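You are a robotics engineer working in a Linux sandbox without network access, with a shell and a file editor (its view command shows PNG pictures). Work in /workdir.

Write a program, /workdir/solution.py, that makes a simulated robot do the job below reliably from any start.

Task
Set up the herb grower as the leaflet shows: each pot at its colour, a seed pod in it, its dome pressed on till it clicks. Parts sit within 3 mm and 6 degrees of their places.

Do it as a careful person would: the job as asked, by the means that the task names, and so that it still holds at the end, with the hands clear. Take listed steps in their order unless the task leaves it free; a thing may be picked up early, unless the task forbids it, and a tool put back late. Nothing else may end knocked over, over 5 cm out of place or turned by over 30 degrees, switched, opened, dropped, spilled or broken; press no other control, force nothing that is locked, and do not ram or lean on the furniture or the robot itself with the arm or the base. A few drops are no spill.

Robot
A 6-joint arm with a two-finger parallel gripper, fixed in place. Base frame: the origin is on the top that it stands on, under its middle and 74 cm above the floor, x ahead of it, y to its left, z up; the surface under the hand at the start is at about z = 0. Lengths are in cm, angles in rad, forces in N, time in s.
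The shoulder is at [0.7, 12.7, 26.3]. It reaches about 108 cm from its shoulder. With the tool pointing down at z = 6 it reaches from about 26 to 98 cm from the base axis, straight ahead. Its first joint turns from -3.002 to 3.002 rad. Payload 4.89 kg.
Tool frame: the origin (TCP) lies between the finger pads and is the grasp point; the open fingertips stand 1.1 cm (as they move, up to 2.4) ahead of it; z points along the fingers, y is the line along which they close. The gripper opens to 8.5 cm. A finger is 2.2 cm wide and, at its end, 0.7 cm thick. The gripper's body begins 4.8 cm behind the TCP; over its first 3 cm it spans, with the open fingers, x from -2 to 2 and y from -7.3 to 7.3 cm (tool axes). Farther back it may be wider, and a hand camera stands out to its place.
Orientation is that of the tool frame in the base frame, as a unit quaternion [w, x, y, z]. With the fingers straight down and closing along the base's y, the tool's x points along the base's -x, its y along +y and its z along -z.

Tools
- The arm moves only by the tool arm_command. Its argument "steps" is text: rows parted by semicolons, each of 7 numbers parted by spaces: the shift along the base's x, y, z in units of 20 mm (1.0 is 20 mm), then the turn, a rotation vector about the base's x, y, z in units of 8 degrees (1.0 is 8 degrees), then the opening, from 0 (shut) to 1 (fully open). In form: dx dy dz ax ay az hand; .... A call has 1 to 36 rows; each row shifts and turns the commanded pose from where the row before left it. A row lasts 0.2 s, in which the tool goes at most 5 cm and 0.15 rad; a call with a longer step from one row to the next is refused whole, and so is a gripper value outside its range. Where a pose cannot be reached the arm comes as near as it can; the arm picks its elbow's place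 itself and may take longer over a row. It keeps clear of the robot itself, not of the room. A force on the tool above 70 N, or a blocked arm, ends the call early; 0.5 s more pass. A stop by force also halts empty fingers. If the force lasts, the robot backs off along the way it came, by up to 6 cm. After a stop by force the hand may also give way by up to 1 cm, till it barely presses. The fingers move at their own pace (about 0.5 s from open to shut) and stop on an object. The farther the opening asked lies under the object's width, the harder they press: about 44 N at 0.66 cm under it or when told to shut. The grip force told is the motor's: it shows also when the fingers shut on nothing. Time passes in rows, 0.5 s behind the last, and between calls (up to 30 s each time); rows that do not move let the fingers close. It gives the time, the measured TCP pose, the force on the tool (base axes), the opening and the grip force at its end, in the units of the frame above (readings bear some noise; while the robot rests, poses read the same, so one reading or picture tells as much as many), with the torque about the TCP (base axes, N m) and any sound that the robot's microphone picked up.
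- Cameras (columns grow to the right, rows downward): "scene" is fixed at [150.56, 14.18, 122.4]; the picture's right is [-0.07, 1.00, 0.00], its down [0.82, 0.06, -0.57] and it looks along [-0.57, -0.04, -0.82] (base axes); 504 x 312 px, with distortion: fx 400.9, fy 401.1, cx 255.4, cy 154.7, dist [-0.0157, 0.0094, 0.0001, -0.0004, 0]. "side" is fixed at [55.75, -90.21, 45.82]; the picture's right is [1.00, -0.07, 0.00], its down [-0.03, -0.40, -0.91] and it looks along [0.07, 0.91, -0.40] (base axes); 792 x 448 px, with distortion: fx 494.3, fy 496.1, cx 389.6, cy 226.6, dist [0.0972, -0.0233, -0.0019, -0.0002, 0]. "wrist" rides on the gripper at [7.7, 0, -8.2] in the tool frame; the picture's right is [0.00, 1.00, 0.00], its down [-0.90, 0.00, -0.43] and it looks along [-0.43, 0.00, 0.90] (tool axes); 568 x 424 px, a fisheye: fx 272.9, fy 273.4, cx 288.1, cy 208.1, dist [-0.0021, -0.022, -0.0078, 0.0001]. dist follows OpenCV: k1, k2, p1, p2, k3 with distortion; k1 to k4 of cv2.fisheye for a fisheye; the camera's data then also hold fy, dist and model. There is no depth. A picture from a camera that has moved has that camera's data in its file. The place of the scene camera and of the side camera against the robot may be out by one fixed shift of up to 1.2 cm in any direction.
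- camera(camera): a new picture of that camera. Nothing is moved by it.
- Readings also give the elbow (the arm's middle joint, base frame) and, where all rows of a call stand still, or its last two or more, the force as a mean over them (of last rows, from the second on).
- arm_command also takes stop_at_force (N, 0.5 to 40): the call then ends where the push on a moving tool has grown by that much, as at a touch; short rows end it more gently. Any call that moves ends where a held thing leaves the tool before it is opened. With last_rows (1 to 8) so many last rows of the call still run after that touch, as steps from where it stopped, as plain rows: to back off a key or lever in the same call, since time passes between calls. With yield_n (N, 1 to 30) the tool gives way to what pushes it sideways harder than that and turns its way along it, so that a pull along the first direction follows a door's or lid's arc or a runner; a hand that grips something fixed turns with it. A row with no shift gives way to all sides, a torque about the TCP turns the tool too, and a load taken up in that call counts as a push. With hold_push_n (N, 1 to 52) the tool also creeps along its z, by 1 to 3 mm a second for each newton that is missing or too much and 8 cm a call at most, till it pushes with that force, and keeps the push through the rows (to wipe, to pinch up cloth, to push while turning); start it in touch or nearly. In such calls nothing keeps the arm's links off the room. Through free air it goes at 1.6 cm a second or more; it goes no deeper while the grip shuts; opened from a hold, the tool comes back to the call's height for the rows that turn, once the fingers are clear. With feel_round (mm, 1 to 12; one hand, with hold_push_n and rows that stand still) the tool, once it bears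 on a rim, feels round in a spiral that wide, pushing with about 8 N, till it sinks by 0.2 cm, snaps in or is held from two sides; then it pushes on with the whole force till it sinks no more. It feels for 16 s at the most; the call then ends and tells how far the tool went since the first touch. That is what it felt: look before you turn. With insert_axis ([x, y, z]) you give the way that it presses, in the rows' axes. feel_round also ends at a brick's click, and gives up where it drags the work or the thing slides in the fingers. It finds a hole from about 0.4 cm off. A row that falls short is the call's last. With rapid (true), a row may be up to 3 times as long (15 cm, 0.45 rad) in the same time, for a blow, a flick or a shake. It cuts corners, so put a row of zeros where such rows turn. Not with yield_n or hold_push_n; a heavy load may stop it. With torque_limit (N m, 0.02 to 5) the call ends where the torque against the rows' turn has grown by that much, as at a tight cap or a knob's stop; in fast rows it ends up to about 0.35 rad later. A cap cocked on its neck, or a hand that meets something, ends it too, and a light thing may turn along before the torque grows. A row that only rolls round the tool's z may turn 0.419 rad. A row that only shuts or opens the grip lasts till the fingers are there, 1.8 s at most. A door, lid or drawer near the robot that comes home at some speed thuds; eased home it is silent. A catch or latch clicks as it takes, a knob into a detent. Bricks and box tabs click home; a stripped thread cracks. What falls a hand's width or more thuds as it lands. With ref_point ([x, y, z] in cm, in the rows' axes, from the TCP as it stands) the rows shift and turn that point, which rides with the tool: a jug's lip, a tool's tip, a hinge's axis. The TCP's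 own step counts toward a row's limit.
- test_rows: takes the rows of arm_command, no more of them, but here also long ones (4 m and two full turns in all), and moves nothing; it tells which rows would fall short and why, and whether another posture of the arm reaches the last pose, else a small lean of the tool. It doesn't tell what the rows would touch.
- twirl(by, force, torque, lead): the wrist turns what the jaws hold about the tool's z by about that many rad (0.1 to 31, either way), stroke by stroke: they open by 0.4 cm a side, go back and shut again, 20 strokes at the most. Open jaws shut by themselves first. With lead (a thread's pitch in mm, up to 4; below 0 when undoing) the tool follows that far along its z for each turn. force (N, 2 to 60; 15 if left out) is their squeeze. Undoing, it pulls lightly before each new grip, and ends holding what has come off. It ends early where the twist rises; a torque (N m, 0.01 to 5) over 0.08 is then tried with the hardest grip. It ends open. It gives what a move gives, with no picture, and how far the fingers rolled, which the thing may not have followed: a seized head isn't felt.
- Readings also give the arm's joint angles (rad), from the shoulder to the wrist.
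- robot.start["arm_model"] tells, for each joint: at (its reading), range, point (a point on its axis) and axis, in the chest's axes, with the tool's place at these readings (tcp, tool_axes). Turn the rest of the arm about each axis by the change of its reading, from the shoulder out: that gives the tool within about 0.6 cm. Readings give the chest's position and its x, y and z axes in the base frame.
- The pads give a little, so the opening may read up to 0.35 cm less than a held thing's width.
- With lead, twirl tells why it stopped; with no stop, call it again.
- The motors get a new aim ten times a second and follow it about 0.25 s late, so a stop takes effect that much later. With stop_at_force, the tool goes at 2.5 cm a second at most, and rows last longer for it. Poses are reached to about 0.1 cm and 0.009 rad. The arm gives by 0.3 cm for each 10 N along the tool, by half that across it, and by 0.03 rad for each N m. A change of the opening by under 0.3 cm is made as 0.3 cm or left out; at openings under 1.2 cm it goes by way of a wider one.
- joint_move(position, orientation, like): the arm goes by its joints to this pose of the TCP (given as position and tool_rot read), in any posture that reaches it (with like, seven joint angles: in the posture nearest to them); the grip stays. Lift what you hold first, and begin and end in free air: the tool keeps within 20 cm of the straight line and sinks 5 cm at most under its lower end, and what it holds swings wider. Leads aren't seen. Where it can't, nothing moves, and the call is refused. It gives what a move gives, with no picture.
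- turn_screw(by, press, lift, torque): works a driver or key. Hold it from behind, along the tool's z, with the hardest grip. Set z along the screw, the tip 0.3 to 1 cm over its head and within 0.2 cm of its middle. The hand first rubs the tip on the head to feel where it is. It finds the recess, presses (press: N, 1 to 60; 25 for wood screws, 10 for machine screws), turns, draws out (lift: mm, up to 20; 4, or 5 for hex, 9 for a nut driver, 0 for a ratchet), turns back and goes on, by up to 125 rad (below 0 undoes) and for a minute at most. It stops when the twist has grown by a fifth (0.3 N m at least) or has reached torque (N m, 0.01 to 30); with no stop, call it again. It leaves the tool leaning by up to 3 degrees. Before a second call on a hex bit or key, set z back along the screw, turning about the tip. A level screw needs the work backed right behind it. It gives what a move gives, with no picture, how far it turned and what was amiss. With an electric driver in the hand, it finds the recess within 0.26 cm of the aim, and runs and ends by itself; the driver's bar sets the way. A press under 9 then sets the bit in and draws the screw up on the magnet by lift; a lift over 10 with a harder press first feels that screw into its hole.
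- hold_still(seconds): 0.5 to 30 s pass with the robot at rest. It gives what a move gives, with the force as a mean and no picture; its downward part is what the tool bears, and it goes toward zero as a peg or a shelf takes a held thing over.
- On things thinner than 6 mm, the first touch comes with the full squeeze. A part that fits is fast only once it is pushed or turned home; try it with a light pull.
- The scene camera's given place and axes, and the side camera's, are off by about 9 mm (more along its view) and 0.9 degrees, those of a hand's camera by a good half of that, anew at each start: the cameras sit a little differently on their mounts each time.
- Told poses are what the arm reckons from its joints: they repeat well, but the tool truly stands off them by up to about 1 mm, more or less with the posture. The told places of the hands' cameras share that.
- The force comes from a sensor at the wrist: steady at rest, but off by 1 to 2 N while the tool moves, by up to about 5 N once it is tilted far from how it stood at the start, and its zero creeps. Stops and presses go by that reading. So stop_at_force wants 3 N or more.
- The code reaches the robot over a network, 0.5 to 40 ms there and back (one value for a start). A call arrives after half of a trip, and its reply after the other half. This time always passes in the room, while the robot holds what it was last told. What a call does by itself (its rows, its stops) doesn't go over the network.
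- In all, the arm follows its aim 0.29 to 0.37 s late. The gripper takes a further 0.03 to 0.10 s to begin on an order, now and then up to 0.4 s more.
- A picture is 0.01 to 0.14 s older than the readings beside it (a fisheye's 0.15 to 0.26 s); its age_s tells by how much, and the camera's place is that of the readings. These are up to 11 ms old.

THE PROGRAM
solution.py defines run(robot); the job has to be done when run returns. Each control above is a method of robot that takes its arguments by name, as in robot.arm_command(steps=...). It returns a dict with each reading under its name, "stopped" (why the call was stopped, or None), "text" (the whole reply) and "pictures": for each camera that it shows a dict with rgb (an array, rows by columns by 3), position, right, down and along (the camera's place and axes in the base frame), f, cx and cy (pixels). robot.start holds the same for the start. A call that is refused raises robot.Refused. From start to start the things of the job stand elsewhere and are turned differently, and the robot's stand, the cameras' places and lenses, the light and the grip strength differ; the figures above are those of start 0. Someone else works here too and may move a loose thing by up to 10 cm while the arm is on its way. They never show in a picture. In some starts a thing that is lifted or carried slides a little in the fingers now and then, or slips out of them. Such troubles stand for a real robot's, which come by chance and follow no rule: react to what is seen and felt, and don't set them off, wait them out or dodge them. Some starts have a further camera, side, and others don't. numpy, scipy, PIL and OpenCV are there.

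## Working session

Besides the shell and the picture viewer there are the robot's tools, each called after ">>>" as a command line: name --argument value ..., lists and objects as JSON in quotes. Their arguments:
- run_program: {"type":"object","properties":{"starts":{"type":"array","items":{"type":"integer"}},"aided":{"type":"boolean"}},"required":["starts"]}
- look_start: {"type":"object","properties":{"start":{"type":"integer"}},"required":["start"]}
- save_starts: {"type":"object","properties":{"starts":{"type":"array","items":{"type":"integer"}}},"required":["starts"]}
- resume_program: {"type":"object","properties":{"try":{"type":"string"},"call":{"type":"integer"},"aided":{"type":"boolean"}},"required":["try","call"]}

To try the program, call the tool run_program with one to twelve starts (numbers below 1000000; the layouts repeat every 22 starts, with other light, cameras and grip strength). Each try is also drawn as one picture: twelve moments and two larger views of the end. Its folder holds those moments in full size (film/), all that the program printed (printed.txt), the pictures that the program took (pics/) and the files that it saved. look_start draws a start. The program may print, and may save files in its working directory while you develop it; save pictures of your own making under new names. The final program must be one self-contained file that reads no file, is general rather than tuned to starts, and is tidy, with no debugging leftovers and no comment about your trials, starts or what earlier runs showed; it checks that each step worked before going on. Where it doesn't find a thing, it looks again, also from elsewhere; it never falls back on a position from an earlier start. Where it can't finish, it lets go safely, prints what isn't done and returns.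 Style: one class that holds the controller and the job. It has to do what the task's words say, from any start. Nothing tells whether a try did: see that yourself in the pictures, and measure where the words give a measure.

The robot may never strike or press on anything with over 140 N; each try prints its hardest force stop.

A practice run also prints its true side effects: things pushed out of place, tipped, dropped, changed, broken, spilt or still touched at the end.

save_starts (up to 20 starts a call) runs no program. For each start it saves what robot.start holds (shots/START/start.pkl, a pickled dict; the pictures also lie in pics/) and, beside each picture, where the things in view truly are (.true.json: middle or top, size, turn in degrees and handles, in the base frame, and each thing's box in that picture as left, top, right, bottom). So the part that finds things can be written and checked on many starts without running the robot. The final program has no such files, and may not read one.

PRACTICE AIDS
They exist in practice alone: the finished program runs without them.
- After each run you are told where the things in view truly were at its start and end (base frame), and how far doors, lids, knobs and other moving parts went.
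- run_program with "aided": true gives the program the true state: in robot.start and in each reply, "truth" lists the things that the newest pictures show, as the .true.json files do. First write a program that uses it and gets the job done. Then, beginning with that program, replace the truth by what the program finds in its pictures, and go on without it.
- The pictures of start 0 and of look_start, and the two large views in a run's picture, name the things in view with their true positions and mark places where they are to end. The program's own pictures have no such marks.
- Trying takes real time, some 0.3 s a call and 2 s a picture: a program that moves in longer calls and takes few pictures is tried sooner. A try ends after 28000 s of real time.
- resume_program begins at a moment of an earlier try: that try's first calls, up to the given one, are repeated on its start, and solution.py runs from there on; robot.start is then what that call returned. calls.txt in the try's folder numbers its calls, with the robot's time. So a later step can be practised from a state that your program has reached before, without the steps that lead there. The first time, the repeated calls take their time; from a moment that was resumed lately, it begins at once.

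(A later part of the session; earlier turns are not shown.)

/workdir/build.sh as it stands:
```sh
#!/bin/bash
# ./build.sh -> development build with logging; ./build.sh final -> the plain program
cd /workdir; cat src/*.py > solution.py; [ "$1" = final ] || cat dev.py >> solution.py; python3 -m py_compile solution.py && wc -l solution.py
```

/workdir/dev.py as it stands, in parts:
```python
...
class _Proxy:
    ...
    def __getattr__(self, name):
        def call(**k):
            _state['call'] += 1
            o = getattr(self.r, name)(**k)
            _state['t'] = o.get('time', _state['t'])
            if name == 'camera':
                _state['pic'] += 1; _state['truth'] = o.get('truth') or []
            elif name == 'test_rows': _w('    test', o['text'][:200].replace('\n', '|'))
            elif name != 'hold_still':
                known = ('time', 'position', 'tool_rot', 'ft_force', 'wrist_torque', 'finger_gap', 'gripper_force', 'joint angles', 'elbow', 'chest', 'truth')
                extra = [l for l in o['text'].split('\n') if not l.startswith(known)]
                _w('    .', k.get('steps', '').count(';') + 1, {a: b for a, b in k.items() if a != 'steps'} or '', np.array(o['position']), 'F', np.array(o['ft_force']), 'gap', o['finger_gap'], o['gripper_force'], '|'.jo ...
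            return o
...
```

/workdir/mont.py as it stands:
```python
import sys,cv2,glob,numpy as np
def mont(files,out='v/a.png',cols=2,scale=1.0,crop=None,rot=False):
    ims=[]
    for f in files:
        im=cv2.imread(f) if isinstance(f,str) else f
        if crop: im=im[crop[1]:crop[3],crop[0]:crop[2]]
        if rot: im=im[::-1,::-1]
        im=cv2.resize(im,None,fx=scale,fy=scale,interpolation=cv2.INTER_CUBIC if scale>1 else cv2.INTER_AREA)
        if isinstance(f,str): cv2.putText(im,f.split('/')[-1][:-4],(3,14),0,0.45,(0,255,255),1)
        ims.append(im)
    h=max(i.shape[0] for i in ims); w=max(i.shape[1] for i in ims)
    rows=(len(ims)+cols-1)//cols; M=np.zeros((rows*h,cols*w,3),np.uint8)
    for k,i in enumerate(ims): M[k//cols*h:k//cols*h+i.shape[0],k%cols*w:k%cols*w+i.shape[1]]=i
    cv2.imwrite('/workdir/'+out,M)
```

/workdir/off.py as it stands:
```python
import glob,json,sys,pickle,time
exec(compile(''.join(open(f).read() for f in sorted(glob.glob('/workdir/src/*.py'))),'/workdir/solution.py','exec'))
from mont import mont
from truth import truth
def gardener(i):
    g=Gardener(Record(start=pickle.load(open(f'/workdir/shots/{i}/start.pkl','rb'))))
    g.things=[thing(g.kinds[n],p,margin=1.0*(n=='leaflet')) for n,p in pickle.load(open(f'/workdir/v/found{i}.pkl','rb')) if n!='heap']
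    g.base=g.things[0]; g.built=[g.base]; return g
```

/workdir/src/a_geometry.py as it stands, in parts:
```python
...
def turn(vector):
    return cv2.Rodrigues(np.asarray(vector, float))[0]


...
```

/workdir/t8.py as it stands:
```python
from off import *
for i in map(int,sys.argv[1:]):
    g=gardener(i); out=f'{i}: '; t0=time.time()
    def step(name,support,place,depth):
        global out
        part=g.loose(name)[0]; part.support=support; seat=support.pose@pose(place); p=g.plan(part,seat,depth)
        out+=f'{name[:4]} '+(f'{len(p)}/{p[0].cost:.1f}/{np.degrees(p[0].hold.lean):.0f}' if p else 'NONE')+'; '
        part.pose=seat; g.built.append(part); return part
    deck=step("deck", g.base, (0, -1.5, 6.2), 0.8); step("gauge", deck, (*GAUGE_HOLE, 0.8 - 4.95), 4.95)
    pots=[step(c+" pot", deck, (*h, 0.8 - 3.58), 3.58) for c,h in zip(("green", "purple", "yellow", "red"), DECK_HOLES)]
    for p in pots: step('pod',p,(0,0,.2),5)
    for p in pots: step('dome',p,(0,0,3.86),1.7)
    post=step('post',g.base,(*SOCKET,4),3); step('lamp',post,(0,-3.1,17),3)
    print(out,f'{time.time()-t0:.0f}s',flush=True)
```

>>> run_program --starts '[2,3,8,14]' --aided true

```text
start 2: the program ran to its end; ended at 701 s after 543 calls; force stops 0; side effects: none; picture: runs/011_start2/film.png
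truly, at the start (base frame, cm): herb grower base middle [48.8, 2.1, 3.5], turned 45.0 degrees; bamboo deck middle [79.1, 14.1, 2.0], turned 136.0 degrees; water gauge middle [83.0, 37.7, 5.4], turned -134.0 degrees; green net pot middle [40.2, -20.4, 3.4], turned -125.0 degrees; peat seed pod middle [35.5, -26.7, 3.5], turned 65.0 degrees; purple net pot middle [62.5, -17.6, 2.6], turned -116.0 degrees; peat seed pod middle [51.1, -40.4, 3.5], turned -44.0 degrees; yellow net pot middle [36.1, -14.1, 3.4], turned -172.0 degrees; peat seed pod middle [28.9, -20.7, 3.5], turned 61.0 degrees; red net pot middle [44.6, -29.9, 3.4], turned 130.0 degrees; peat seed pod middle [39.6, -34.4, 3.5], turned -135.0 degrees; lamp post middle [96.3, 24.9, 2.4], turned 46.0 degrees; grow lamp middle [87.1, 22.4, 3.4], turned -44.0 degrees; seedling dome middle [27.9, -34.6, 2.5], turned -135.0 degrees; seedling dome middle [41.8, -44.9, 2.5], turned 98.0 degrees; seedling dome middle [22.3, -28.9, 2.5], turned -135.0 degrees
truly, at the end (base frame, cm): herb grower base middle [48.8, 2.1, 3.5], turned 45.0 degrees; bamboo deck middle [49.7, 1.1, 6.6], turned 45.0 degrees; water gauge middle [58.9, 9.1, 6.6], turned -149.0 degrees; green net pot middle [41.8, -5.8, 6.0], turned -80.0 degrees; peat seed pod middle [46.1, -1.8, 6.5], turned 111.0 degrees; purple net pot middle [46.0, -1.7, 6.0], turned -132.0 degrees; peat seed pod middle [54.7, 6.9, 6.5], turned 1.0 degrees; yellow net pot middle [50.1, 2.7, 6.0], turned -156.0 degrees; peat seed pod middle [41.9, -5.9, 6.5], turned 107.0 degrees; red net pot middle [54.5, 6.9, 6.0], turned -154.0 degrees; peat seed pod middle [50.2, 2.7, 6.5], turned -88.0 degrees; lamp post middle [45.6, 5.4, 13.5], turned 45.0 degrees; grow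 lamp middle [25.1, -0.9, 1.2], turned -137.0 degrees; seedling dome middle [50.2, 2.7, 9.1], turned -61.0 degrees; seedling dome middle [46.1, -1.7, 9.1], turned 176.0 degrees; seedling dome middle [41.8, -5.8, 9.1], turned -121.0 degrees

start 3: the program ran to its end; ended at 742 s after 541 calls; force stops 0; side effects: none; picture: runs/011_start3/film.png
truly, at the start (base frame, cm): herb grower base middle [49.7, 2.1, 3.5], turned 148.0 degrees; bamboo deck middle [80.4, 12.8, 2.0], turned 141.0 degrees; water gauge middle [82.3, 36.6, 5.4], turned -129.0 degrees; green net pot middle [41.0, -22.6, 3.4], turned -135.0 degrees; peat seed pod middle [33.9, -25.7, 3.5], turned 77.0 degrees; purple net pot middle [52.9, -37.9, 3.4], turned -140.0 degrees; peat seed pod middle [46.3, -40.0, 3.5], turned -135.0 degrees; yellow net pot middle [35.4, -17.0, 3.4], turned -135.0 degrees; peat seed pod middle [24.4, -21.7, 3.5], turned -22.0 degrees; red net pot middle [47.1, -31.4, 3.4], turned -174.0 degrees; peat seed pod middle [40.7, -34.3, 3.5], turned -135.0 degrees; lamp post middle [96.7, 24.9, 2.4], turned 51.0 degrees; grow lamp middle [87.7, 21.8, 3.4], turned -39.0 degrees; seedling dome middle [29.0, -34.6, 2.5], turned -135.0 degrees; seedling dome middle [43.1, -45.8, 2.5], turned -78.0 degrees; seedling dome middle [23.3, -29.0, 2.5], turned -135.0 degrees
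truly, at the end (base frame, cm): herb grower base middle [49.7, 2.1, 3.5], turned 148.0 degrees; bamboo deck middle [50.5, 3.5, 6.6], turned 148.0 degrees; water gauge middle [42.6, 23.1, 1.1], turned -97.0 degrees; green net pot middle [59.0, -2.7, 6.0], turned -94.0 degrees; peat seed pod middle [54.0, 0.4, 6.5], turned 135.0 degrees; purple net pot middle [53.8, 0.4, 6.0], turned -117.0 degrees; peat seed pod middle [43.8, 6.6, 6.5], turned -94.0 degrees; yellow net pot middle [48.8, 3.6, 6.0], turned -67.0 degrees; peat seed pod middle [59.0, -2.7, 6.5], turned 11.0 degrees; red net pot middle [43.7, 6.7, 6.0], turned -145.0 degrees; peat seed pod middle [48.9, 3.5, 6.5], turned -77.0 degrees; lamp post middle [55.9, -6.5, 7.8], turned 61.0 degrees; grow lamp middle [38.8, -14.6, 1.7], turned -43.0 degrees; seedling dome middle [53.8, 0.4, 9.0], turned -107.0 degrees; seedling dome middle [48.8, 3.6, 9.0], turned -96.0 degrees; seedling dome middle [43.7, 6.7, 9.1], turned -62.0 degrees

start 8: the program ran to its end; ended at 179 s after 107 calls; force stops 0; side effects: none; picture: runs/011_start8/film.png
truly, at the start (base frame, cm): herb grower base middle [49.7, 2.5, 3.5], turned -51.0 degrees; bamboo deck middle [83.3, 13.4, 2.0], turned 140.0 degrees; water gauge middle [85.6, 37.1, 5.4], turned -130.0 degrees; green net pot middle [42.6, -20.3, 3.4], turned 76.0 degrees; peat seed pod middle [38.5, -25.1, 3.5], turned -135.0 degrees; purple net pot middle [59.3, -28.1, 3.4], turned -25.0 degrees; peat seed pod middle [52.3, -39.2, 3.5], turned -111.0 degrees; yellow net pot middle [38.9, -13.4, 3.4], turned -135.0 degrees; peat seed pod middle [20.2, -14.1, 2.7], turned -58.0 degrees; red net pot middle [51.7, -22.7, 3.4], turned 22.0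 degrees; peat seed pod middle [47.7, -29.8, 3.5], turned -46.0 degrees; lamp post middle [99.8, 25.2, 2.4], turned 50.0 degrees; grow lamp middle [90.7, 22.2, 3.4], turned -40.0 degrees; seedling dome middle [32.5, -31.1, 2.5], turned -135.0 degrees; seedling dome middle [44.6, -43.7, 2.5], turned -78.0 degrees; seedling dome middle [26.8, -22.4, 2.5], turned -145.0 degrees
truly, at the end (base frame, cm): herb grower base middle [49.7, 2.5, 3.5], turned -51.0 degrees; bamboo deck middle [48.6, 1.6, 6.6], turned -51.0 degrees; water gauge middle [55.7, -8.4, 6.6], turned -151.0 degrees; green net pot middle [43.9, -25.5, 3.4], turned 76.0 degrees; peat seed pod middle [38.5, -25.1, 3.5], turned -135.0 degrees; purple net pot middle [59.3, -28.1, 3.4], turned -25.0 degrees; peat seed pod middle [52.3, -39.2, 3.5], turned -111.0 degrees; yellow net pot middle [38.9, -13.4, 3.4], turned -135.0 degrees; peat seed pod middle [20.2, -14.1, 2.7], turned -58.0 degrees; red net pot middle [51.7, -22.7, 3.4], turned 22.0 degrees; peat seed pod middle [47.7, -29.8, 3.5], turned -46.0 degrees; lamp post middle [99.8, 25.3, 2.4], turned 50.0 degrees; grow lamp middle [90.7, 22.2, 3.4], turned -40.0 degrees; seedling dome middle [32.5, -31.1, 2.5], turned -135.0 degrees; seedling dome middle [44.6, -43.7, 2.5], turned -78.0 degrees; seedling dome middle [26.8, -22.4, 2.5], turned -145.0 degrees
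ot).work()
    ~~~~~~~~~~~~~~~~~~~~^^
  File "solution.py", line 1100, in work
    pots = [self.fit_part(colour + " pot", deck, (*hole, 0.8 - 3.58), 3.58)
            ~~~~~~~~~~~~~^^^^^^^^^^^^^^^^^^^^^^^^^^^^^^^^^^^^^^^^^^^^^^^^^^
  File "solution.py", line 1167, in outer
    r = inner(self, *a, **k)
  File "solution.py", line 1093, in fit_part
    raise RuntimeError(name)
RuntimeError: green pot

start 14: the program ran to its end; ended at 706 s after 536 calls; force stops 0; side effects: none; picture: runs/011_start14/film.png
truly, at the start (base frame, cm): herb grower base middle [47.9, -1.9, 3.5], turned 40.0 degrees; bamboo deck middle [77.9, 9.3, 2.0], turned 130.0 degrees; water gauge middle [84.4, 32.2, 5.4], turned -140.0 degrees; green net pot middle [36.0, -27.2, 3.4], turned -133.0 degrees; peat seed pod middle [29.0, -30.6, 3.5], turned -155.0 degrees; purple net pot middle [49.5, -35.7, 3.4], turned -13.0 degrees; peat seed pod middle [45.4, -42.1, 3.5], turned 7.0 degrees; yellow net pot middle [32.0, -15.2, 3.4], turned -174.0 degrees; peat seed pod middle [22.1, -23.1, 3.5], turned 74.0 degrees; red net pot middle [42.3, -31.8, 3.4], turned -139.0 degrees; peat seed pod middle [34.5, -34.8, 3.5], turned 146.0 degrees; lamp post middle [96.2, 18.0, 2.4], turned 40.0 degrees; grow lamp middle [86.8, 16.7, 3.4], turned -50.0 degrees; seedling dome middle [24.2, -37.0, 2.5], turned -139.0 degrees; seedling dome middle [38.5, -48.9, 2.5], turned -107.0 degrees; seedling dome middle [16.3, -27.4, 2.5], turned 169.0 degrees
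truly, at the end (base frame, cm): herb grower base middle [47.9, -1.9, 3.5], turned 40.0 degrees; bamboo deck middle [48.8, -3.1, 6.6], turned 40.0 degrees; water gauge middle [58.6, 4.2, 6.6], turned -145.0 degrees; green net pot middle [40.2, -9.3, 6.0], turned -123.0 degrees; peat seed pod middle [40.2, -9.2, 6.5], turned -109.0 degrees; purple net pot middle [44.8, -5.5, 6.0], turned 13.0 degrees; peat seed pod middle [53.9, 2.5, 6.5], turned 63.0 degrees; yellow net pot middle [49.2, -1.5, 6.0], turned -140.0 degrees; peat seed pod middle [49.2, -1.4, 6.5], turned 121.0 degrees; red net pot middle [54.0, 2.4, 6.0], turned -98.0 degrees; peat seed pod middle [44.8, -5.7, 6.5], turned -176.0 degrees; lamp post middle [52.4, 7.9, 7.8], turned -123.0 degrees; grow lamp middle [31.8, 2.8, 1.8], turned -125.0 degrees; seedling dome middle [40.2, -9.3, 9.1], turned -114.0 degrees; seedling dome middle [54.1, 2.4, 9.1], turned 8.0 degrees; seedling dome middle [44.8, -5.5, 9.1], turned -144.0 degrees
```

```bash
cd /workdir; grep -v "travel\|refit" runs/011_start2/log.txt | sed -n '36,125p' | cut -c1-260
```

```text
 101.5 c48     . 1  [79.61 12.46 3.71] F [0.20 0.20 0.40] gap 5.32 0.10 joints allow a turn about the tool's z of: [3.84, -2.094]
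 102.3 c49     . 1  [79.71 12.51 3.72] F [0.10 0.40 0.20] gap 5.32 0.00 joints allow a turn about the tool's z of: [3.84, -2.094]
 103.1 c50     . 1  [79.62 12.46 3.82] F [0.70 0.00 -0.60] gap 5.32 0.20 joints allow a turn about the tool's z of: [3.84, -2.094]
 103.9 c51     . 1  [79.62 12.47 3.69] F [-0.20 0.50 -0.20] gap 5.32 0.10 joints allow a turn about the tool's z of: [3.84, -2.094]
 105.7 c52     . 2  [79.63 12.46 3.71] F [-0.10 -0.10 -0.60] gap 2.56 42.80 mean force: [-0.04, 0.2, -0.23]|joints allow a turn about the tool's z of: [3.84, -2.094]
 107.1 c53     . 4  [79.60 12.46 6.67] F [-0.40 0.90 -1.80] gap 2.56 42.70 joints allow a turn about the tool's z of: [3.84, -2.094]
 107.1 c53    take -> True 
 107.1 c53 >> put deck<79.10 14.09 1.64 tilt0.1 yaw136.3> <0.00 -1.50 6.20 tilt0.0 yaw0.0> 0.80
 111.2 c54     . 17  [48.23 0.59 10.60] F [0.00 0.50 -0.70] gap 2.56 41.90 joints allow a turn about the tool's z of: [2.443, -3.491]
 112.2 c56    track_held pic16 -> True TRUE[49.8, 1.1, 8.9] y45.0 t1 err[0.11 -0.09 0.01] in_hand<-0.89 1.50 2.11 tilt179.7 yaw90.0>
 113.1 c57     . 1  [48.21 0.58 9.76] F [0.00 0.30 -0.90] gap 2.56 41.80 joints allow a turn about the tool's z of: [2.443, -3.491]
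 113.9 c58     . 1  [48.22 0.58 9.77] F [0.10 0.10 -0.80] gap 2.56 41.90 joints allow a turn about the tool's z of: [2.443, -3.491]
 114.7 c59     . 1  [48.25 0.54 9.64] F [0.10 0.40 -1.00] gap 2.56 41.40 joints allow a turn about the tool's z of: [2.443, -3.491]
 115.5 c60     . 1  [48.19 0.67 9.72] F [0.30 0.50 -1.90] gap 2.56 41.90 joints allow a turn about the tool's z of: [2.443, -3.491]
 116.5 c62    track_held pic17 -> True TRUE[49.8, 1.2, 8.0] y45.0 t0 err[0.07 -0.08 0.05] in_hand<-0.86 1.50 2.08 tilt179.6 yaw90.0>
 117.5 c63     . 1  [48.32 0.61 9.46] F [0.30 0.80 -0.80] gap 2.56 42.10 joints allow a turn about the tool's z of: [2.443, -3.491]
 118.3 c64     . 1  [48.19 0.55 9.46] F [0.30 0.70 -1.20] gap 2.56 41.60 joints allow a turn about the tool's z of: [2.443, -3.491]
 119.1 c65     . 1  [48.22 0.56 9.38] F [0.60 0.40 -0.90] gap 2.56 41.50 joints allow a turn about the tool's z of: [2.443, -3.491]
 119.9 c66     . 1  [48.22 0.57 9.39] F [0.80 0.30 -1.10] gap 2.56 41.70 joints allow a turn about the tool's z of: [2.443, -3.491]
 123.2 c67     . 20 {'stop_at_force': 6} [48.23 0.61 8.33] F [-0.30 1.00 1.30] gap 2.52 41.50 joints allow a turn about the tool's z of: [2.443, -3.491]|stopped in row 14: the force on the tool changed by as much as was asked; the commanded pose now lies on th
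 123.2 c67   note left 0.02 stopped in row 14: the force on the tool changed by as much as was asked; the commanded pose now lies on the row's line, as far along as the tool got
 125.5 c68     . 15 {'stop_at_force': 20} [48.23 0.60 8.32] F [0.40 -0.10 0.80] gap 2.52 42.30 joints allow a turn about the tool's z of: [2.443, -3.491]|stopped in row 9: the force on the tool changed by as much as was asked; the commanded pose now lies on th
 125.5 c68   note left 0.01
 126.7 c69     . 2  [48.23 0.61 8.31] F [0.30 0.50 0.20] gap 3.36 0.10 mean force: [0.09, 0.46, 0.37]|joints allow a turn about the tool's z of: [2.443, -3.491]
 128.1 c70     . 4  [48.23 0.56 13.31] F [0.40 0.30 -0.70] gap 3.36 0.10 joints allow a turn about the tool's z of: [2.443, -3.491]
 129.1 c72   note seated fit0.86/0.8<49.92 1.06 6.23 tilt0.5 yaw45.0> <49.92 1.04 6.25 tilt0.1 yaw45.0>
 129.1 c72    put -> True 
 129.1 c72    fit_part -> deck<49.92 1.04 6.25 tilt0.1 yaw45.0> 
 129.1 c72 >> fit_part gauge deck<49.92 1.04 6.25 tilt0.1 yaw45.0> (12.20,-0.80,-4.15) 4.95
 129.1 c72 >> take gauge<82.98 37.61 0.85 tilt1.0 yaw-0.0> <59.12 9.11 2.12 tilt0.1 yaw45.0> 4.95
 129.1 c72    plan gauge<82.98 37.61 0.85 tilt1.0 yaw-0.0> <59.12 9.11 2.12 tilt0.1 yaw45.0> -> (plan(c-2.38 lean0 <82.83 37.58 9.90 tilt179.0 yaw-165.0>),plan(c-2.37 lean0 <82.83 37.58 9.90 tilt179.0 yaw180.0>),plan(c-2.36 lean0 <82.83 37.58 9.90 tilt179.0 ya
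 133.9 c73     . 17  [82.73 37.58 16.90] F [0.20 0.00 0.50] gap 4.05 0.00 joints allow a turn about the tool's z of: [2.967, -2.967]
 135.0 c75    track gauge<83.02 37.66 0.84 tilt0.7 yaw-0.0> (pic19) -> True TRUE[83.0, 37.7, 5.4] y-134.0 t0 err[-0.04 -0.04 0.04]
 136.2 c76     . 3  [82.88 37.61 12.83] F [-0.20 -0.50 0.00] gap 4.05 0.00 joints allow a turn about the tool's z of: [2.967, -2.967]
 137.2 c78    track gauge<83.02 37.66 0.80 tilt0.8 yaw-0.0> (pic19,pic20) -> True TRUE[83.0, 37.7, 5.4] y-134.0 t0 err[-0.04 -0.05 -0.00]
 139.4 c79     . 7 {'stop_at_force': 5} [82.90 37.61 9.86] F [-0.50 0.30 0.00] gap 4.05 0.10 joints allow a turn about the tool's z of: [2.967, -2.967]
 140.2 c80     . 1  [82.91 37.61 9.89] F [-0.50 0.30 0.20] gap 4.05 0.10 joints allow a turn about the tool's z of: [2.967, -2.967]
 141.0 c81     . 1  [82.90 37.73 9.78] F [0.20 0.10 0.10] gap 4.05 0.10 joints allow a turn about the tool's z of: [2.967, -2.967]
 141.8 c82     . 1  [82.91 37.64 9.91] F [0.40 0.00 -0.20] gap 4.05 0.10 joints allow a turn about the tool's z of: [2.967, -2.967]
 142.6 c83     . 1  [82.93 37.64 9.82] F [-0.10 -0.20 0.00] gap 4.05 0.00 joints allow a turn about the tool's z of: [2.967, -2.967]
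 144.2 c84     . 2  [82.94 37.65 9.82] F [-0.30 -0.10 2.00] gap 1.40 20.30 mean force: [-0.17, -0.17, 0.71]|joints allow a turn about the tool's z of: [2.967, -2.967]
 145.6 c85     . 4  [82.91 37.62 12.79] F [0.10 0.50 -0.80] gap 1.40 19.80 joints allow a turn about the tool's z of: [2.967, -2.967]
 145.6 c85    take -> True 
 145.6 c85 >> put gauge<83.02 37.66 0.80 tilt0.8 yaw-0.0> <12.20 -0.80 -4.15 tilt0.0 yaw0.0> 4.95
 149.2 c86     . 15  [59.14 9.13 17.59] F [-0.20 0.50 0.00] gap 1.40 20.00 joints allow a turn about the tool's z of: [3.142, -2.967]
 150.2 c88    track_held pic21 -> True TRUE[59.1, 9.1, 13.2] y-149.0 t0 err[0.11 0.03 0.01] in_hand<-0.06 0.00 8.98 tilt179.9 yaw180.0>
 151.2 c89     . 1  [59.01 9.12 16.64] F [0.30 0.40 -0.30] gap 1.40 19.90 joints allow a turn about the tool's z of: [3.142, -2.967]
 152.0 c90     . 1  [59.00 9.12 16.60] F [0.00 0.70 -0.30] gap 1.40 19.90 joints allow a turn about the tool's z of: [3.142, -2.967]
 152.8 c91     . 1  [59.01 9.12 16.70] F [0.30 -0.10 -0.50] gap 1.40 19.80 joints allow a turn about the tool's z of: [3.142, -2.967]
 153.6 c92     . 1  [58.92 9.09 16.68] F [0.30 0.70 -0.20] gap 1.40 20.00 joints allow a turn about the tool's z of: [3.142, -2.967]
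 154.6 c94    track_held pic22 -> True TRUE[58.9, 9.1, 12.3] y-149.0 t0 err[0.06 -0.00 0.04] in_hand<-0.05 0.00 8.94 tilt179.7 yaw180.0>
 155.5 c95     . 1  [59.05 9.12 16.23] F [-0.40 0.30 -0.10] gap 1.40 19.70 joints allow a turn about the tool's z of: [3.142, -2.967]
 156.3 c96     . 1  [59.00 9.23 16.39] F [-0.30 0.30 -0.30] gap 1.40 19.80 joints allow a turn about the tool's z of: [3.142, -2.967]
 157.1 c97     . 1  [59.04 9.13 16.24] F [0.20 0.30 0.40] gap 1.40 20.00 joints allow a turn about the tool's z of: [3.142, -2.967]
 157.9 c98     . 1  [59.04 9.14 16.33] F [0.10 -0.10 -0.50] gap 1.40 20.00 joints allow a turn about the tool's z of: [3.142, -2.967]
 163.2 c99     . 30 {'stop_at_force': 6} [59.00 9.16 11.04] F [-0.10 0.40 0.90] gap 1.40 19.60 joints allow a turn about the tool's z of: [3.142, -2.967]|stopped in row 24: the force on the tool changed by as much as was asked; the commanded pose now lies on t
 163.2 c99   note left -0.02 stopped in row 24: the force on the tool changed by as much as was asked; the commanded pose now lies on the row's line, as far along as the tool got
 166.5 c100     . 15 {'stop_at_force': 20} [59.10 9.14 10.65] F [0.00 0.20 -0.40] gap 1.40 20.10 joints allow a turn about the tool's z of: [3.142, -2.967]|stopped in row 14: the force on the tool changed by as much as was asked; the commanded pose now lies on
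 166.5 c100   note left -0.41
 167.7 c101     . 2  [59.01 9.14 10.67] F [0.20 -0.30 -0.10] gap 2.09 0.00 mean force: [0.08, -0.19, -0.31]|joints allow a turn about the tool's z of: [3.142, -2.967]
 169.1 c102     . 4  [58.98 9.11 15.64] F [0.50 0.80 -0.70] gap 2.09 0.00 joints allow a turn about the tool's z of: [3.142, -2.967]
 170.1 c104   note seated fit0.59/0.7<59.10 9.13 2.03 tilt0.9 yaw0.1> <59.05 9.15 2.12 tilt0.1 yaw0.1>
 170.1 c104    put -> True 
 170.1 c104    fit_part -> gauge<59.05 9.15 2.12 tilt0.1 yaw0.1> 
 170.1 c104 >> fit_part green pot deck<49.86 1.09 6.27 tilt0.1 yaw45.1> (-10.50,0.80,-2.78) 3.58
 170.1 c104 >> take green pot<40.36 -20.29 0.55 tilt1.9 yaw-0.0> <41.88 -5.78 3.49 tilt0.1 yaw45.1> 3.58
 170.1 c104    plan green pot<40.36 -20.29 0.55 tilt1.9 yaw-0.0> <41.88 -5.78 3.49 tilt0.1 yaw45.1> -> (plan(c-2.32 lean0 <40.32 -20.49 6.79 tilt178.1 yaw105.0>),plan(c-2.32 lean0 <40.32 -20.49 6.79 tilt178.1 yaw120.0>),plan(c-2.31 lean0 <40.32 -20.49 6.79 til
 174.4 c105     . 13  [40.21 -20.72 13.83] F [0.20 0.20 0.30] gap 6.08 0.10 joints allow a turn about the tool's z of: [2.618, -3.316]
 175.4 c107    track green pot<40.36 -20.48 0.70 tilt1.0 yaw-0.0> (pic24) -> True TRUE[40.2, -20.4, 3.4] y-125.0 t0 err[0.13 -0.11 -0.10]
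 176.7 c108     . 3  [40.22 -20.49 9.90] F [0.20 0.00 0.00] gap 6.08 0.00 joints allow a turn about the tool's z of: [2.618, -3.316]
 177.7 c110    track green pot<40.35 -20.47 0.77 tilt0.8 yaw-0.0> (pic24,pic25) -> True TRUE[40.2, -20.4, 3.4] y-125.0 t0 err[0.13 -0.09 -0.03]
 179.6 c111     . 6 {'stop_at_force': 5} [40.34 -20.51 7.00] F [0.10 0.30 0.00] gap 6.08 0.00 joints allow a turn about the tool's z of: [2.618, -3.491]
 180.4 c112     . 1  [40.22 -20.50 7.02] F [-0.10 0.40 -0.20] gap 6.08 0.00 joints allow a turn about the tool's z of: [2.618, -3.491]
 181.2 c113     . 1  [40.33 -20.45 7.01] F [0.10 0.00 0.10] gap 6.08 0.00 joints allow a turn about the tool's z of: [2.618, -3.491]
 182.0 c114     . 1  [40.22 -20.49 7.01] F [0.60 0.40 -0.20] gap 6.08 0.10 joints allow a turn about the tool's z of: [2.618, -3.491]
 182.8 c115     . 1  [40.31 -20.46 7.05] F [0.20 0.90 -0.10] gap 6.08 0.10 joints allow a turn about the tool's z of: [2.618, -3.491]
 184.0 c116     . 2  [40.31 -20.46 7.06] F [0.50 0.70 0.00] gap 3.96 9.70 mean force: [0.2, 0.75, 0.01]|joints allow a turn about the tool's z of: [2.618, -3.491]
 185.4 c117     . 4  [40.30 -20.52 10.01] F [0.20 0.80 -1.00] gap 3.96 9.60 joints allow a turn about the tool's z of: [2.618, -3.491]
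 185.4 c117    take -> True 
 185.4 c117 >> put green pot<40.35 -20.47 0.77 tilt0.8 yaw-0.0> <-10.50 0.80 -2.78 tilt0.0 yaw0.0> 3.58
 188.1 c118     . 10  [41.83 -5.70 14.80] F [0.60 0.60 -0.10] gap 3.96 10.30 joints allow a turn about the tool's z of: [2.967, -2.967]
 189.1 c120    track_held pic26 -> True TRUE[41.7, -5.7, 11.2] y-80.0 t1 err[0.18 -0.10 -0.20] in_hand<-0.02 -0.03 6.43 tilt178.8 yaw180.0>
 190.1 c121     . 1  [41.80 -5.80 14.08] F [0.60 0.30 -0.30] gap 3.96 10.20 joints allow a turn about the tool's z of: [2.967, -2.967]
 190.8 c122     . 1  [41.79 -5.79 14.09] F [0.30 0.30 0.00] gap 3.96 9.30 joints allow a turn about the tool's z of: [2.967, -2.967]
 191.9 c124    track_held pic27 -> True TRUE[41.8, -5.8, 10.4] y-80.0 t1 err[0.15 -0.06 -0.15] in_hand<-0.03 -0.03 6.44 tilt178.8 yaw180.0>
 192.8 c125     . 1  [41.68 -5.75 13.75] F [0.50 0.10 0.30] gap 3.96 9.80 joints allow a turn about the tool's z of: [2.967, -2.967]
 193.6 c126     . 1  [41.78 -5.71 13.76] F [0.40 0.10 0.10] gap 3.96 9.70 joints allow a turn about the tool's z of: [2.967, -2.967]
 194.4 c127     . 1  [41.83 -5.82 13.75] F [0.30 0.40 -0.20] gap 3.96 9.60 joints allow a turn about the tool's z of: [2.967, -2.967]
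 195.2 c128     . 1  [41.68 -5.73 13.72] F [0.20 0.00 -0.50] gap 3.96 9.80 joints allow a turn about the tool's z of: [2.967, -2.967]
 200.5 c129     . 27 {'stop_at_force': 6} [41.78 -5.84 9.61] F [0.10 0.00 -0.20] gap 3.96 9.50 joints allow a turn about the tool's z of: [2.967, -2.967]|stopped in row 24: the force on the tool changed by as much as was asked; the commanded pose now lies on t
```

View /workdir/runs/011_start2/film.png

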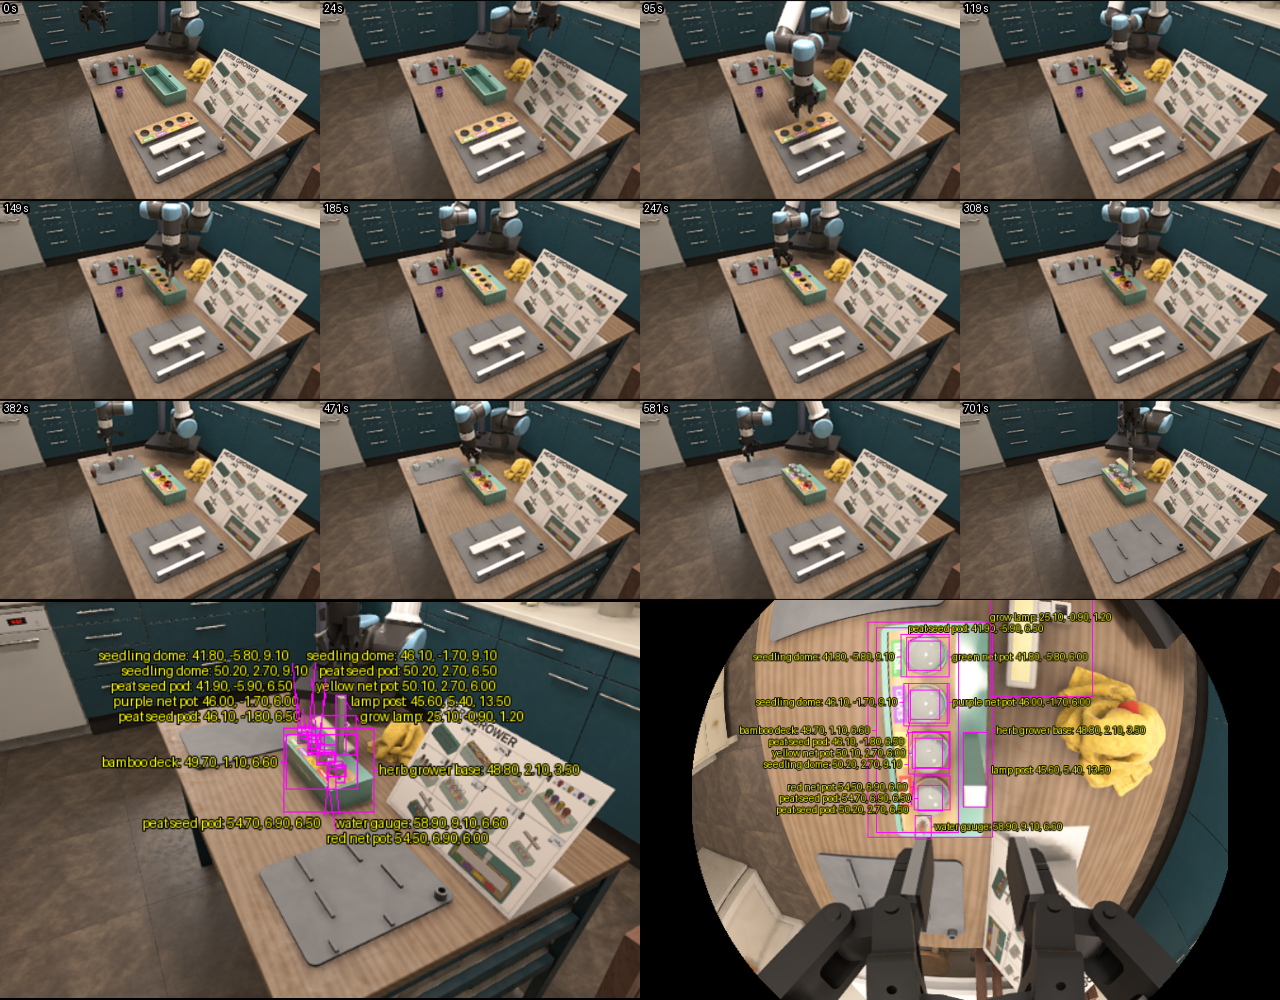

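```bash
cd /workdir && sed -i "s/'chest', 'truth')/'chest', 'truth', 'joints allow', 'mean force')/" dev.py && cat > lg.sh <<'E'
#!/bin/bash
# lg.sh run from-regex count : compact log without settle moves
sed -E "s/\|?joints allow a turn[^]]*\]\|?//; s/mean force: [^]]*\]//; s/the force on the tool changed by as much as was asked.*/FORCE/; s/stop_at_force/saf/" runs/$1/log.txt | grep -v "travel\|  refit\|  \. 1  \[\|fit_part ->\|put -> True\|take -> True\|>> take\|>> put" | awk -v p="$2" -v s="${4:-1}" '$0~p{k++} k>=s' | head -${3:-40} | cut -c1-${5:-190}
E
chmod +x lg.sh; ./lg.sh 011_start2 'fit_part pod' 20; ./lg.sh 011_start2 'fit_part dome' 22;  ./lg.sh 011_start2 'fit_part post' 60
```

```text
 309.3 c226 >> fit_part pod green pot<41.92 -5.79 3.49 tilt0.1 yaw-30.0> (0,0,0.20) 5.00
 309.3 c226    plan pod<28.92 -20.78 0.77 tilt0.3 yaw0.0> <41.92 -5.79 3.69 tilt0.1 yaw-30.0> -> (plan(c-1.96 lean0 <28.95 -20.76 7.01 tilt179.7 yaw105.0>),plan(c-1.96 lean0 <28.95 -20.76 7.
 313.7 c227     . 15  [28.98 -20.76 14.04] F [0.20 0.50 0.10] gap 5.28 0.10 
 314.8 c229    track pod<28.97 -20.79 0.82 tilt0.3 yaw0.0> (pic44) -> True TRUE[28.9, -20.7, 3.5] y61.0 t0 err[0.08 -0.08 0.02]
 316.0 c230     . 3  [28.99 -20.69 10.10] F [0.20 0.60 0.40] gap 5.28 0.10 
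 317.0 c232    track pod<28.97 -20.77 0.96 tilt0.6 yaw0.0> (pic44,pic45) -> True TRUE[28.9, -20.7, 3.5] y61.0 t0 err[0.07 -0.05 0.16]
 318.9 c233     . 6 {'saf': 5} [28.97 -20.68 7.14] F [0.00 0.20 -0.70] gap 5.28 0.10 
 323.3 c238     . 2  [28.98 -20.67 7.14] F [0.10 0.00 -0.20] gap 3.21 16.50 
 324.7 c239     . 4  [28.97 -20.69 10.13] F [0.40 0.50 -1.00] gap 3.21 16.30 
 327.4 c240     . 10  [41.93 -5.80 16.49] F [0.00 1.10 0.30] gap 3.21 16.30 
 328.4 c242    track_held pic46 -> True TRUE[41.9, -5.8, 12.8] y106.0 t1 err[0.01 -0.01 0.23] in_hand<0.03 -0.01 6.16 tilt179.7 yaw180.0>
 332.8 c248    track_held pic47 -> True TRUE[41.9, -5.9, 11.8] y106.0 t1 err[-0.02 0.00 0.23] in_hand<0.04 -0.02 6.12 tilt179.7 yaw180.0>
 340.3 c253     . 18 {'saf': 6} [41.97 -5.92 11.14] F [1.00 0.70 -0.40] gap 3.21 16.40 
 340.3 c253   note left 0.06 None
 341.5 c254     . 2  [41.95 -5.92 11.02] F [0.90 0.30 -0.20] gap 3.96 0.00 
 342.9 c255     . 4  [41.89 -5.85 16.10] F [0.10 0.80 -0.30] gap 3.96 0.10 
 343.9 c257   note seated fit0.61/0.6<41.94 -5.85 3.74 tilt1.2 yaw-30.1> <41.90 -5.85 3.66 tilt0.1 yaw-30.1>
 343.9 c257 >> fit_part pod purple pot<46.15 -1.61 3.47 tilt0.1 yaw-0.1> (0,0,0.20) 5.00
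 343.9 c257    plan pod<35.54 -26.78 0.76 tilt0.5 yaw-0.0> <46.15 -1.61 3.67 tilt0.1 yaw-0.1> -> (plan(c-2.37 lean0 <35.57 -26.74 7.00 tilt179.5 yaw120.0>),plan(c-2.37 lean0 <35.57 -26.74 7.
 347.1 c258     . 8  [35.61 -26.73 13.96] F [-0.10 1.10 0.10] gap 5.28 0.00 
 449.9 c350 >> fit_part dome green pot<41.92 -5.82 3.46 tilt0.2 yaw-30.0> (0,0,3.86) 1.70
 449.9 c350    plan dome<22.33 -29.21 0.38 tilt2.1 yaw0.0> <41.91 -5.81 7.32 tilt0.2 yaw-30.0> -> (plan(c-1.02 lean15 <22.30 -29.22 3.66 tilt167.1 yaw150.1>),plan(c-1.01 lean15 <22.31 -29.19
 454.7 c351     . 18  [23.62 -30.04 10.43] F [0.50 0.60 -0.20] gap 6.36 0.10 
 455.7 c353    track dome<22.39 -29.06 0.41 tilt0.4 yaw0.0> (pic64) -> True TRUE[22.3, -28.9, 2.5] y-135.0 t0 err[0.11 -0.17 -0.51]
 457.0 c354     . 3  [23.18 -29.52 6.57] F [0.10 1.00 -0.30] gap 6.36 0.00 
 458.0 c356    track dome<22.38 -29.08 0.53 tilt0.8 yaw0.0> (pic64,pic65) -> True TRUE[22.3, -28.9, 2.5] y-135.0 t0 err[0.10 -0.22 -0.39]
 459.9 c357     . 6 {'saf': 5} [22.48 -29.22 3.78] F [0.30 0.90 0.00] gap 6.36 0.10 
 464.9 c362     . 2  [22.51 -29.20 3.90] F [0.80 0.70 0.10] gap 4.56 19.30 
 466.3 c363     . 4  [22.54 -29.22 6.88] F [0.00 1.00 -1.10] gap 4.56 19.90 
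 469.6 c364     . 13  [42.02 -5.79 13.77] F [0.10 0.40 -0.40] gap 4.56 19.60 
 470.6 c366    track_held pic66 -> True TRUE[41.7, -5.7, 12.3] y-121.0 t1 err[0.17 -0.07 -0.17] in_hand<-0.70 0.01 3.11 tilt163.9 yaw-180.0>
 475.0 c372    track_held pic67 -> True TRUE[41.7, -5.8, 11.4] y-121.0 t1 err[0.17 -0.07 -0.11] in_hand<-0.66 0.00 3.06 tilt164.1 yaw-180.0>
 480.8 c377     . 23 {'saf': 6} [42.15 -5.86 11.53] F [0.30 0.90 -1.20] gap 4.76 26.70 stopped in row 10: FORCE
 480.8 c377   note left 1.11 stopped in row 10: FORCE
 484.4 c378     . 15 {'saf': 20} [42.21 -5.91 10.45] F [-0.40 2.90 15.00] gap 4.76 28.50 
 484.4 c378   note left 0.03
 486.3 c379     . 2  [42.21 -5.90 10.48] F [0.50 0.80 -0.20] gap 5.28 0.00 
 487.7 c380     . 4  [42.04 -5.83 15.00] F [1.00 0.50 -0.90] gap 5.28 0.10 
 488.7 c382   note seated fit0.60/1.0<42.00 -5.84 7.46 tilt0.9 yaw-15.0> <41.92 -5.78 7.30 tilt0.2 yaw-15.0>
 488.7 c382 >> fit_part dome purple pot<46.17 -1.54 3.45 tilt0.2 yaw-0.0> (0,0,3.86) 1.70
 488.7 c382    plan dome<41.86 -45.04 0.55 tilt0.6 yaw-0.0> <46.16 -1.54 7.31 tilt0.2 yaw-0.0> -> (plan(c-1.51 lean0 <41.84 -45.07 3.62 tilt179.4 yaw105.0>),plan(c-1.51 lean0 <41.84 -45.07 3
 492.9 c383     . 14  [41.86 -45.18 10.61] F [0.50 -0.20 0.00] gap 6.36 0.10 
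 604.5 c478 >> fit_part post base<48.85 2.15 0.03 tilt0.2 yaw45.2> (0.00,4.60,4) 3
 604.5 c478    plan post<103.48 17.91 2.40 tilt90.1 yaw42.6> <45.59 5.41 4.00 tilt0.2 yaw45.2> -> (plan(c0.33 lean65 <90.64 30.16 3.94 tilt154.9 yaw135.5>),plan(c0.42 lean55 <90.46 30.34 3.7
 608.9 c479     . 15  [88.42 32.15 10.28] F [0.70 -0.60 0.80] gap 3.56 0.10 
 610.0 c481    track post<103.60 17.81 2.32 tilt90.2 yaw38.2> (pic84) -> True TRUE[96.3, 24.9, 2.4] y46.0 t90 err[0.11 -0.14 -0.12]
 611.2 c482     . 3  [89.83 30.92 6.60] F [-0.10 -1.30 0.60] gap 3.56 0.00 
 612.2 c484    track post<103.93 17.60 2.21 tilt90.6 yaw23.8> (pic84,pic85) -> True TRUE[96.3, 24.9, 2.4] y46.0 t90 err[0.44 -0.36 -0.29]
 614.3 c485     . 7 {'saf': 5} [91.20 29.92 3.51] F [0.40 -0.50 1.00] gap 3.56 0.10 
 618.7 c490     . 2  [91.18 29.93 3.68] F [0.10 -1.70 -0.20] gap 2.76 43.90 
 620.1 c491     . 4  [91.20 29.93 6.66] F [0.70 -0.80 -0.80] gap 1.60 32.20 
 625.4 c492     . 23  [46.62 4.26 26.13] F [-0.20 1.70 -1.80] gap 1.60 31.30 
 626.4 c494    track_held pic86 -> True TRUE[45.4, 5.6, 18.9] y45.0 t179 err[0.05 -0.06 -0.53] in_hand<-15.44 -0.00 9.00 tilt114.4 yaw179.8>
 630.8 c500    track_held pic87 -> True TRUE[45.5, 5.3, 18.0] y45.0 t179 err[0.12 -0.12 -0.56] in_hand<-15.47 -0.01 8.96 tilt114.3 yaw179.6>
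 638.3 c505     . 26 {'saf': 6} [47.05 3.72 21.48] F [-0.30 2.20 -1.00] gap 1.60 31.20 stopped in row 18: FORCE
 638.3 c505   note left 0.12 stopped in row 18: FORCE
 640.5 c506     . 15 {'saf': 20} [47.01 3.73 21.34] F [-0.80 2.30 -1.10] gap 1.60 32.30 stopped in row 8: FORCE
 640.5 c506   note left -0.02
 641.7 c507     . 2  [47.13 3.68 21.32] F [-0.70 1.20 -1.10] gap 2.28 0.10 
 643.1 c508     . 4  [47.09 3.69 26.37] F [0.10 1.20 -1.70] gap 2.28 0.10 
 644.1 c510   note seated fit0.70/0.9<45.70 5.33 4.02 tilt0.3 yaw-46.6> <45.70 5.42 3.85 tilt1.2 yaw-46.7>
 644.1 c510 >> fit_part lamp post<45.70 5.42 3.85 tilt1.2 yaw-46.7> (0,-3.10,17) 3
 644.1 c510    plan lamp<87.01 22.36 1.67 tilt0.2 yaw-43.7> <43.82 2.96 20.56 tilt1.2 yaw-46.7> -> (plan(c-2.15 lean0 <89.15 24.61 4.94 tilt179.8 yaw-133.7>),plan(c-1.68 lean-12 <89.00 24.44
 649.2 c511     . 17  [89.15 24.54 11.89] F [0.70 0.00 0.10] gap 4.80 0.10 
 650.3 c513    track lamp<86.98 22.13 1.62 tilt0.5 yaw-43.6> (pic89) -> True TRUE[87.1, 22.2, 3.4] y-44.0 t0 err[-0.07 -0.02 0.02]
 652.4 c514     . 3  [89.15 24.42 7.88] F [0.70 0.00 0.30] gap 4.80 0.00 
 653.4 c516    track lamp<86.99 22.12 1.62 tilt0.8 yaw-43.6> (pic89,pic90) -> True TRUE[87.1, 22.2, 3.4] y-44.0 t0 err[-0.05 -0.02 0.02]
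 655.5 c517     . 7 {'saf': 5} [89.16 24.48 4.91] F [0.80 0.00 0.70] gap 4.80 0.10 
 660.1 c522     . 2  [89.18 24.47 4.90] F [-0.20 0.40 0.10] gap 2.80 37.50 
 661.5 c523     . 4  [89.14 24.46 7.86] F [0.20 0.40 -1.80] gap 2.80 38.00 
 667.0 c524     . 24  [45.82 4.99 28.29] F [0.10 0.20 -0.70] gap 2.80 38.20 
 668.0 c526    track_held pic91 -> True TRUE[43.6, 2.8, 26.7] y-45.0 t1 err[0.03 0.03 0.07] in_hand<3.17 0.03 3.33 tilt179.1 yaw-90.0>
 672.4 c532    track_held pic92 -> True TRUE[43.7, 2.8, 25.9] y-45.0 t2 err[-0.05 0.02 -0.00] in_hand<3.18 0.05 3.35 tilt179.1 yaw-89.9>
 677.7 c537     . 25 {'saf': 6} [45.87 5.01 26.84] F [-0.10 0.10 1.10] gap 2.80 37.90 stopped in row 7: FORCE
 677.7 c537   note left 2.96 stopped in row 7: FORCE
 694.9 c538     . 3 {'hold_push_n': 12, 'feel_round': 3, 'insert_axis': [0, 0, -1]} [45.80 5.12 26.85] F [0.30 -0.40 7.30] gap 2.80 37.20 the tool went since the first touch: [-0.1, 0.22, -0
 694.9 c538   note left 2.97
 697.4 c539     . 15 {'saf': 20} [45.79 5.07 26.86] F [0.20 -0.30 0.60] gap 2.80 38.20 stopped in row 10: FORCE
 697.4 c539   note left 2.98
 698.6 c540     . 2  [45.80 5.08 26.86] F [0.40 -0.30 -0.50] gap 3.44 0.00 
 700.0 c541     . 4  [45.75 5.06 31.85] F [0.60 -0.20 -0.80] gap 3.44 0.10 
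 701.0 c543   note seated fit0.17/1.0<43.73 3.24 20.78 tilt1.8 yaw-47.0> <43.82 2.96 20.56 tilt1.2 yaw-46.7>
```

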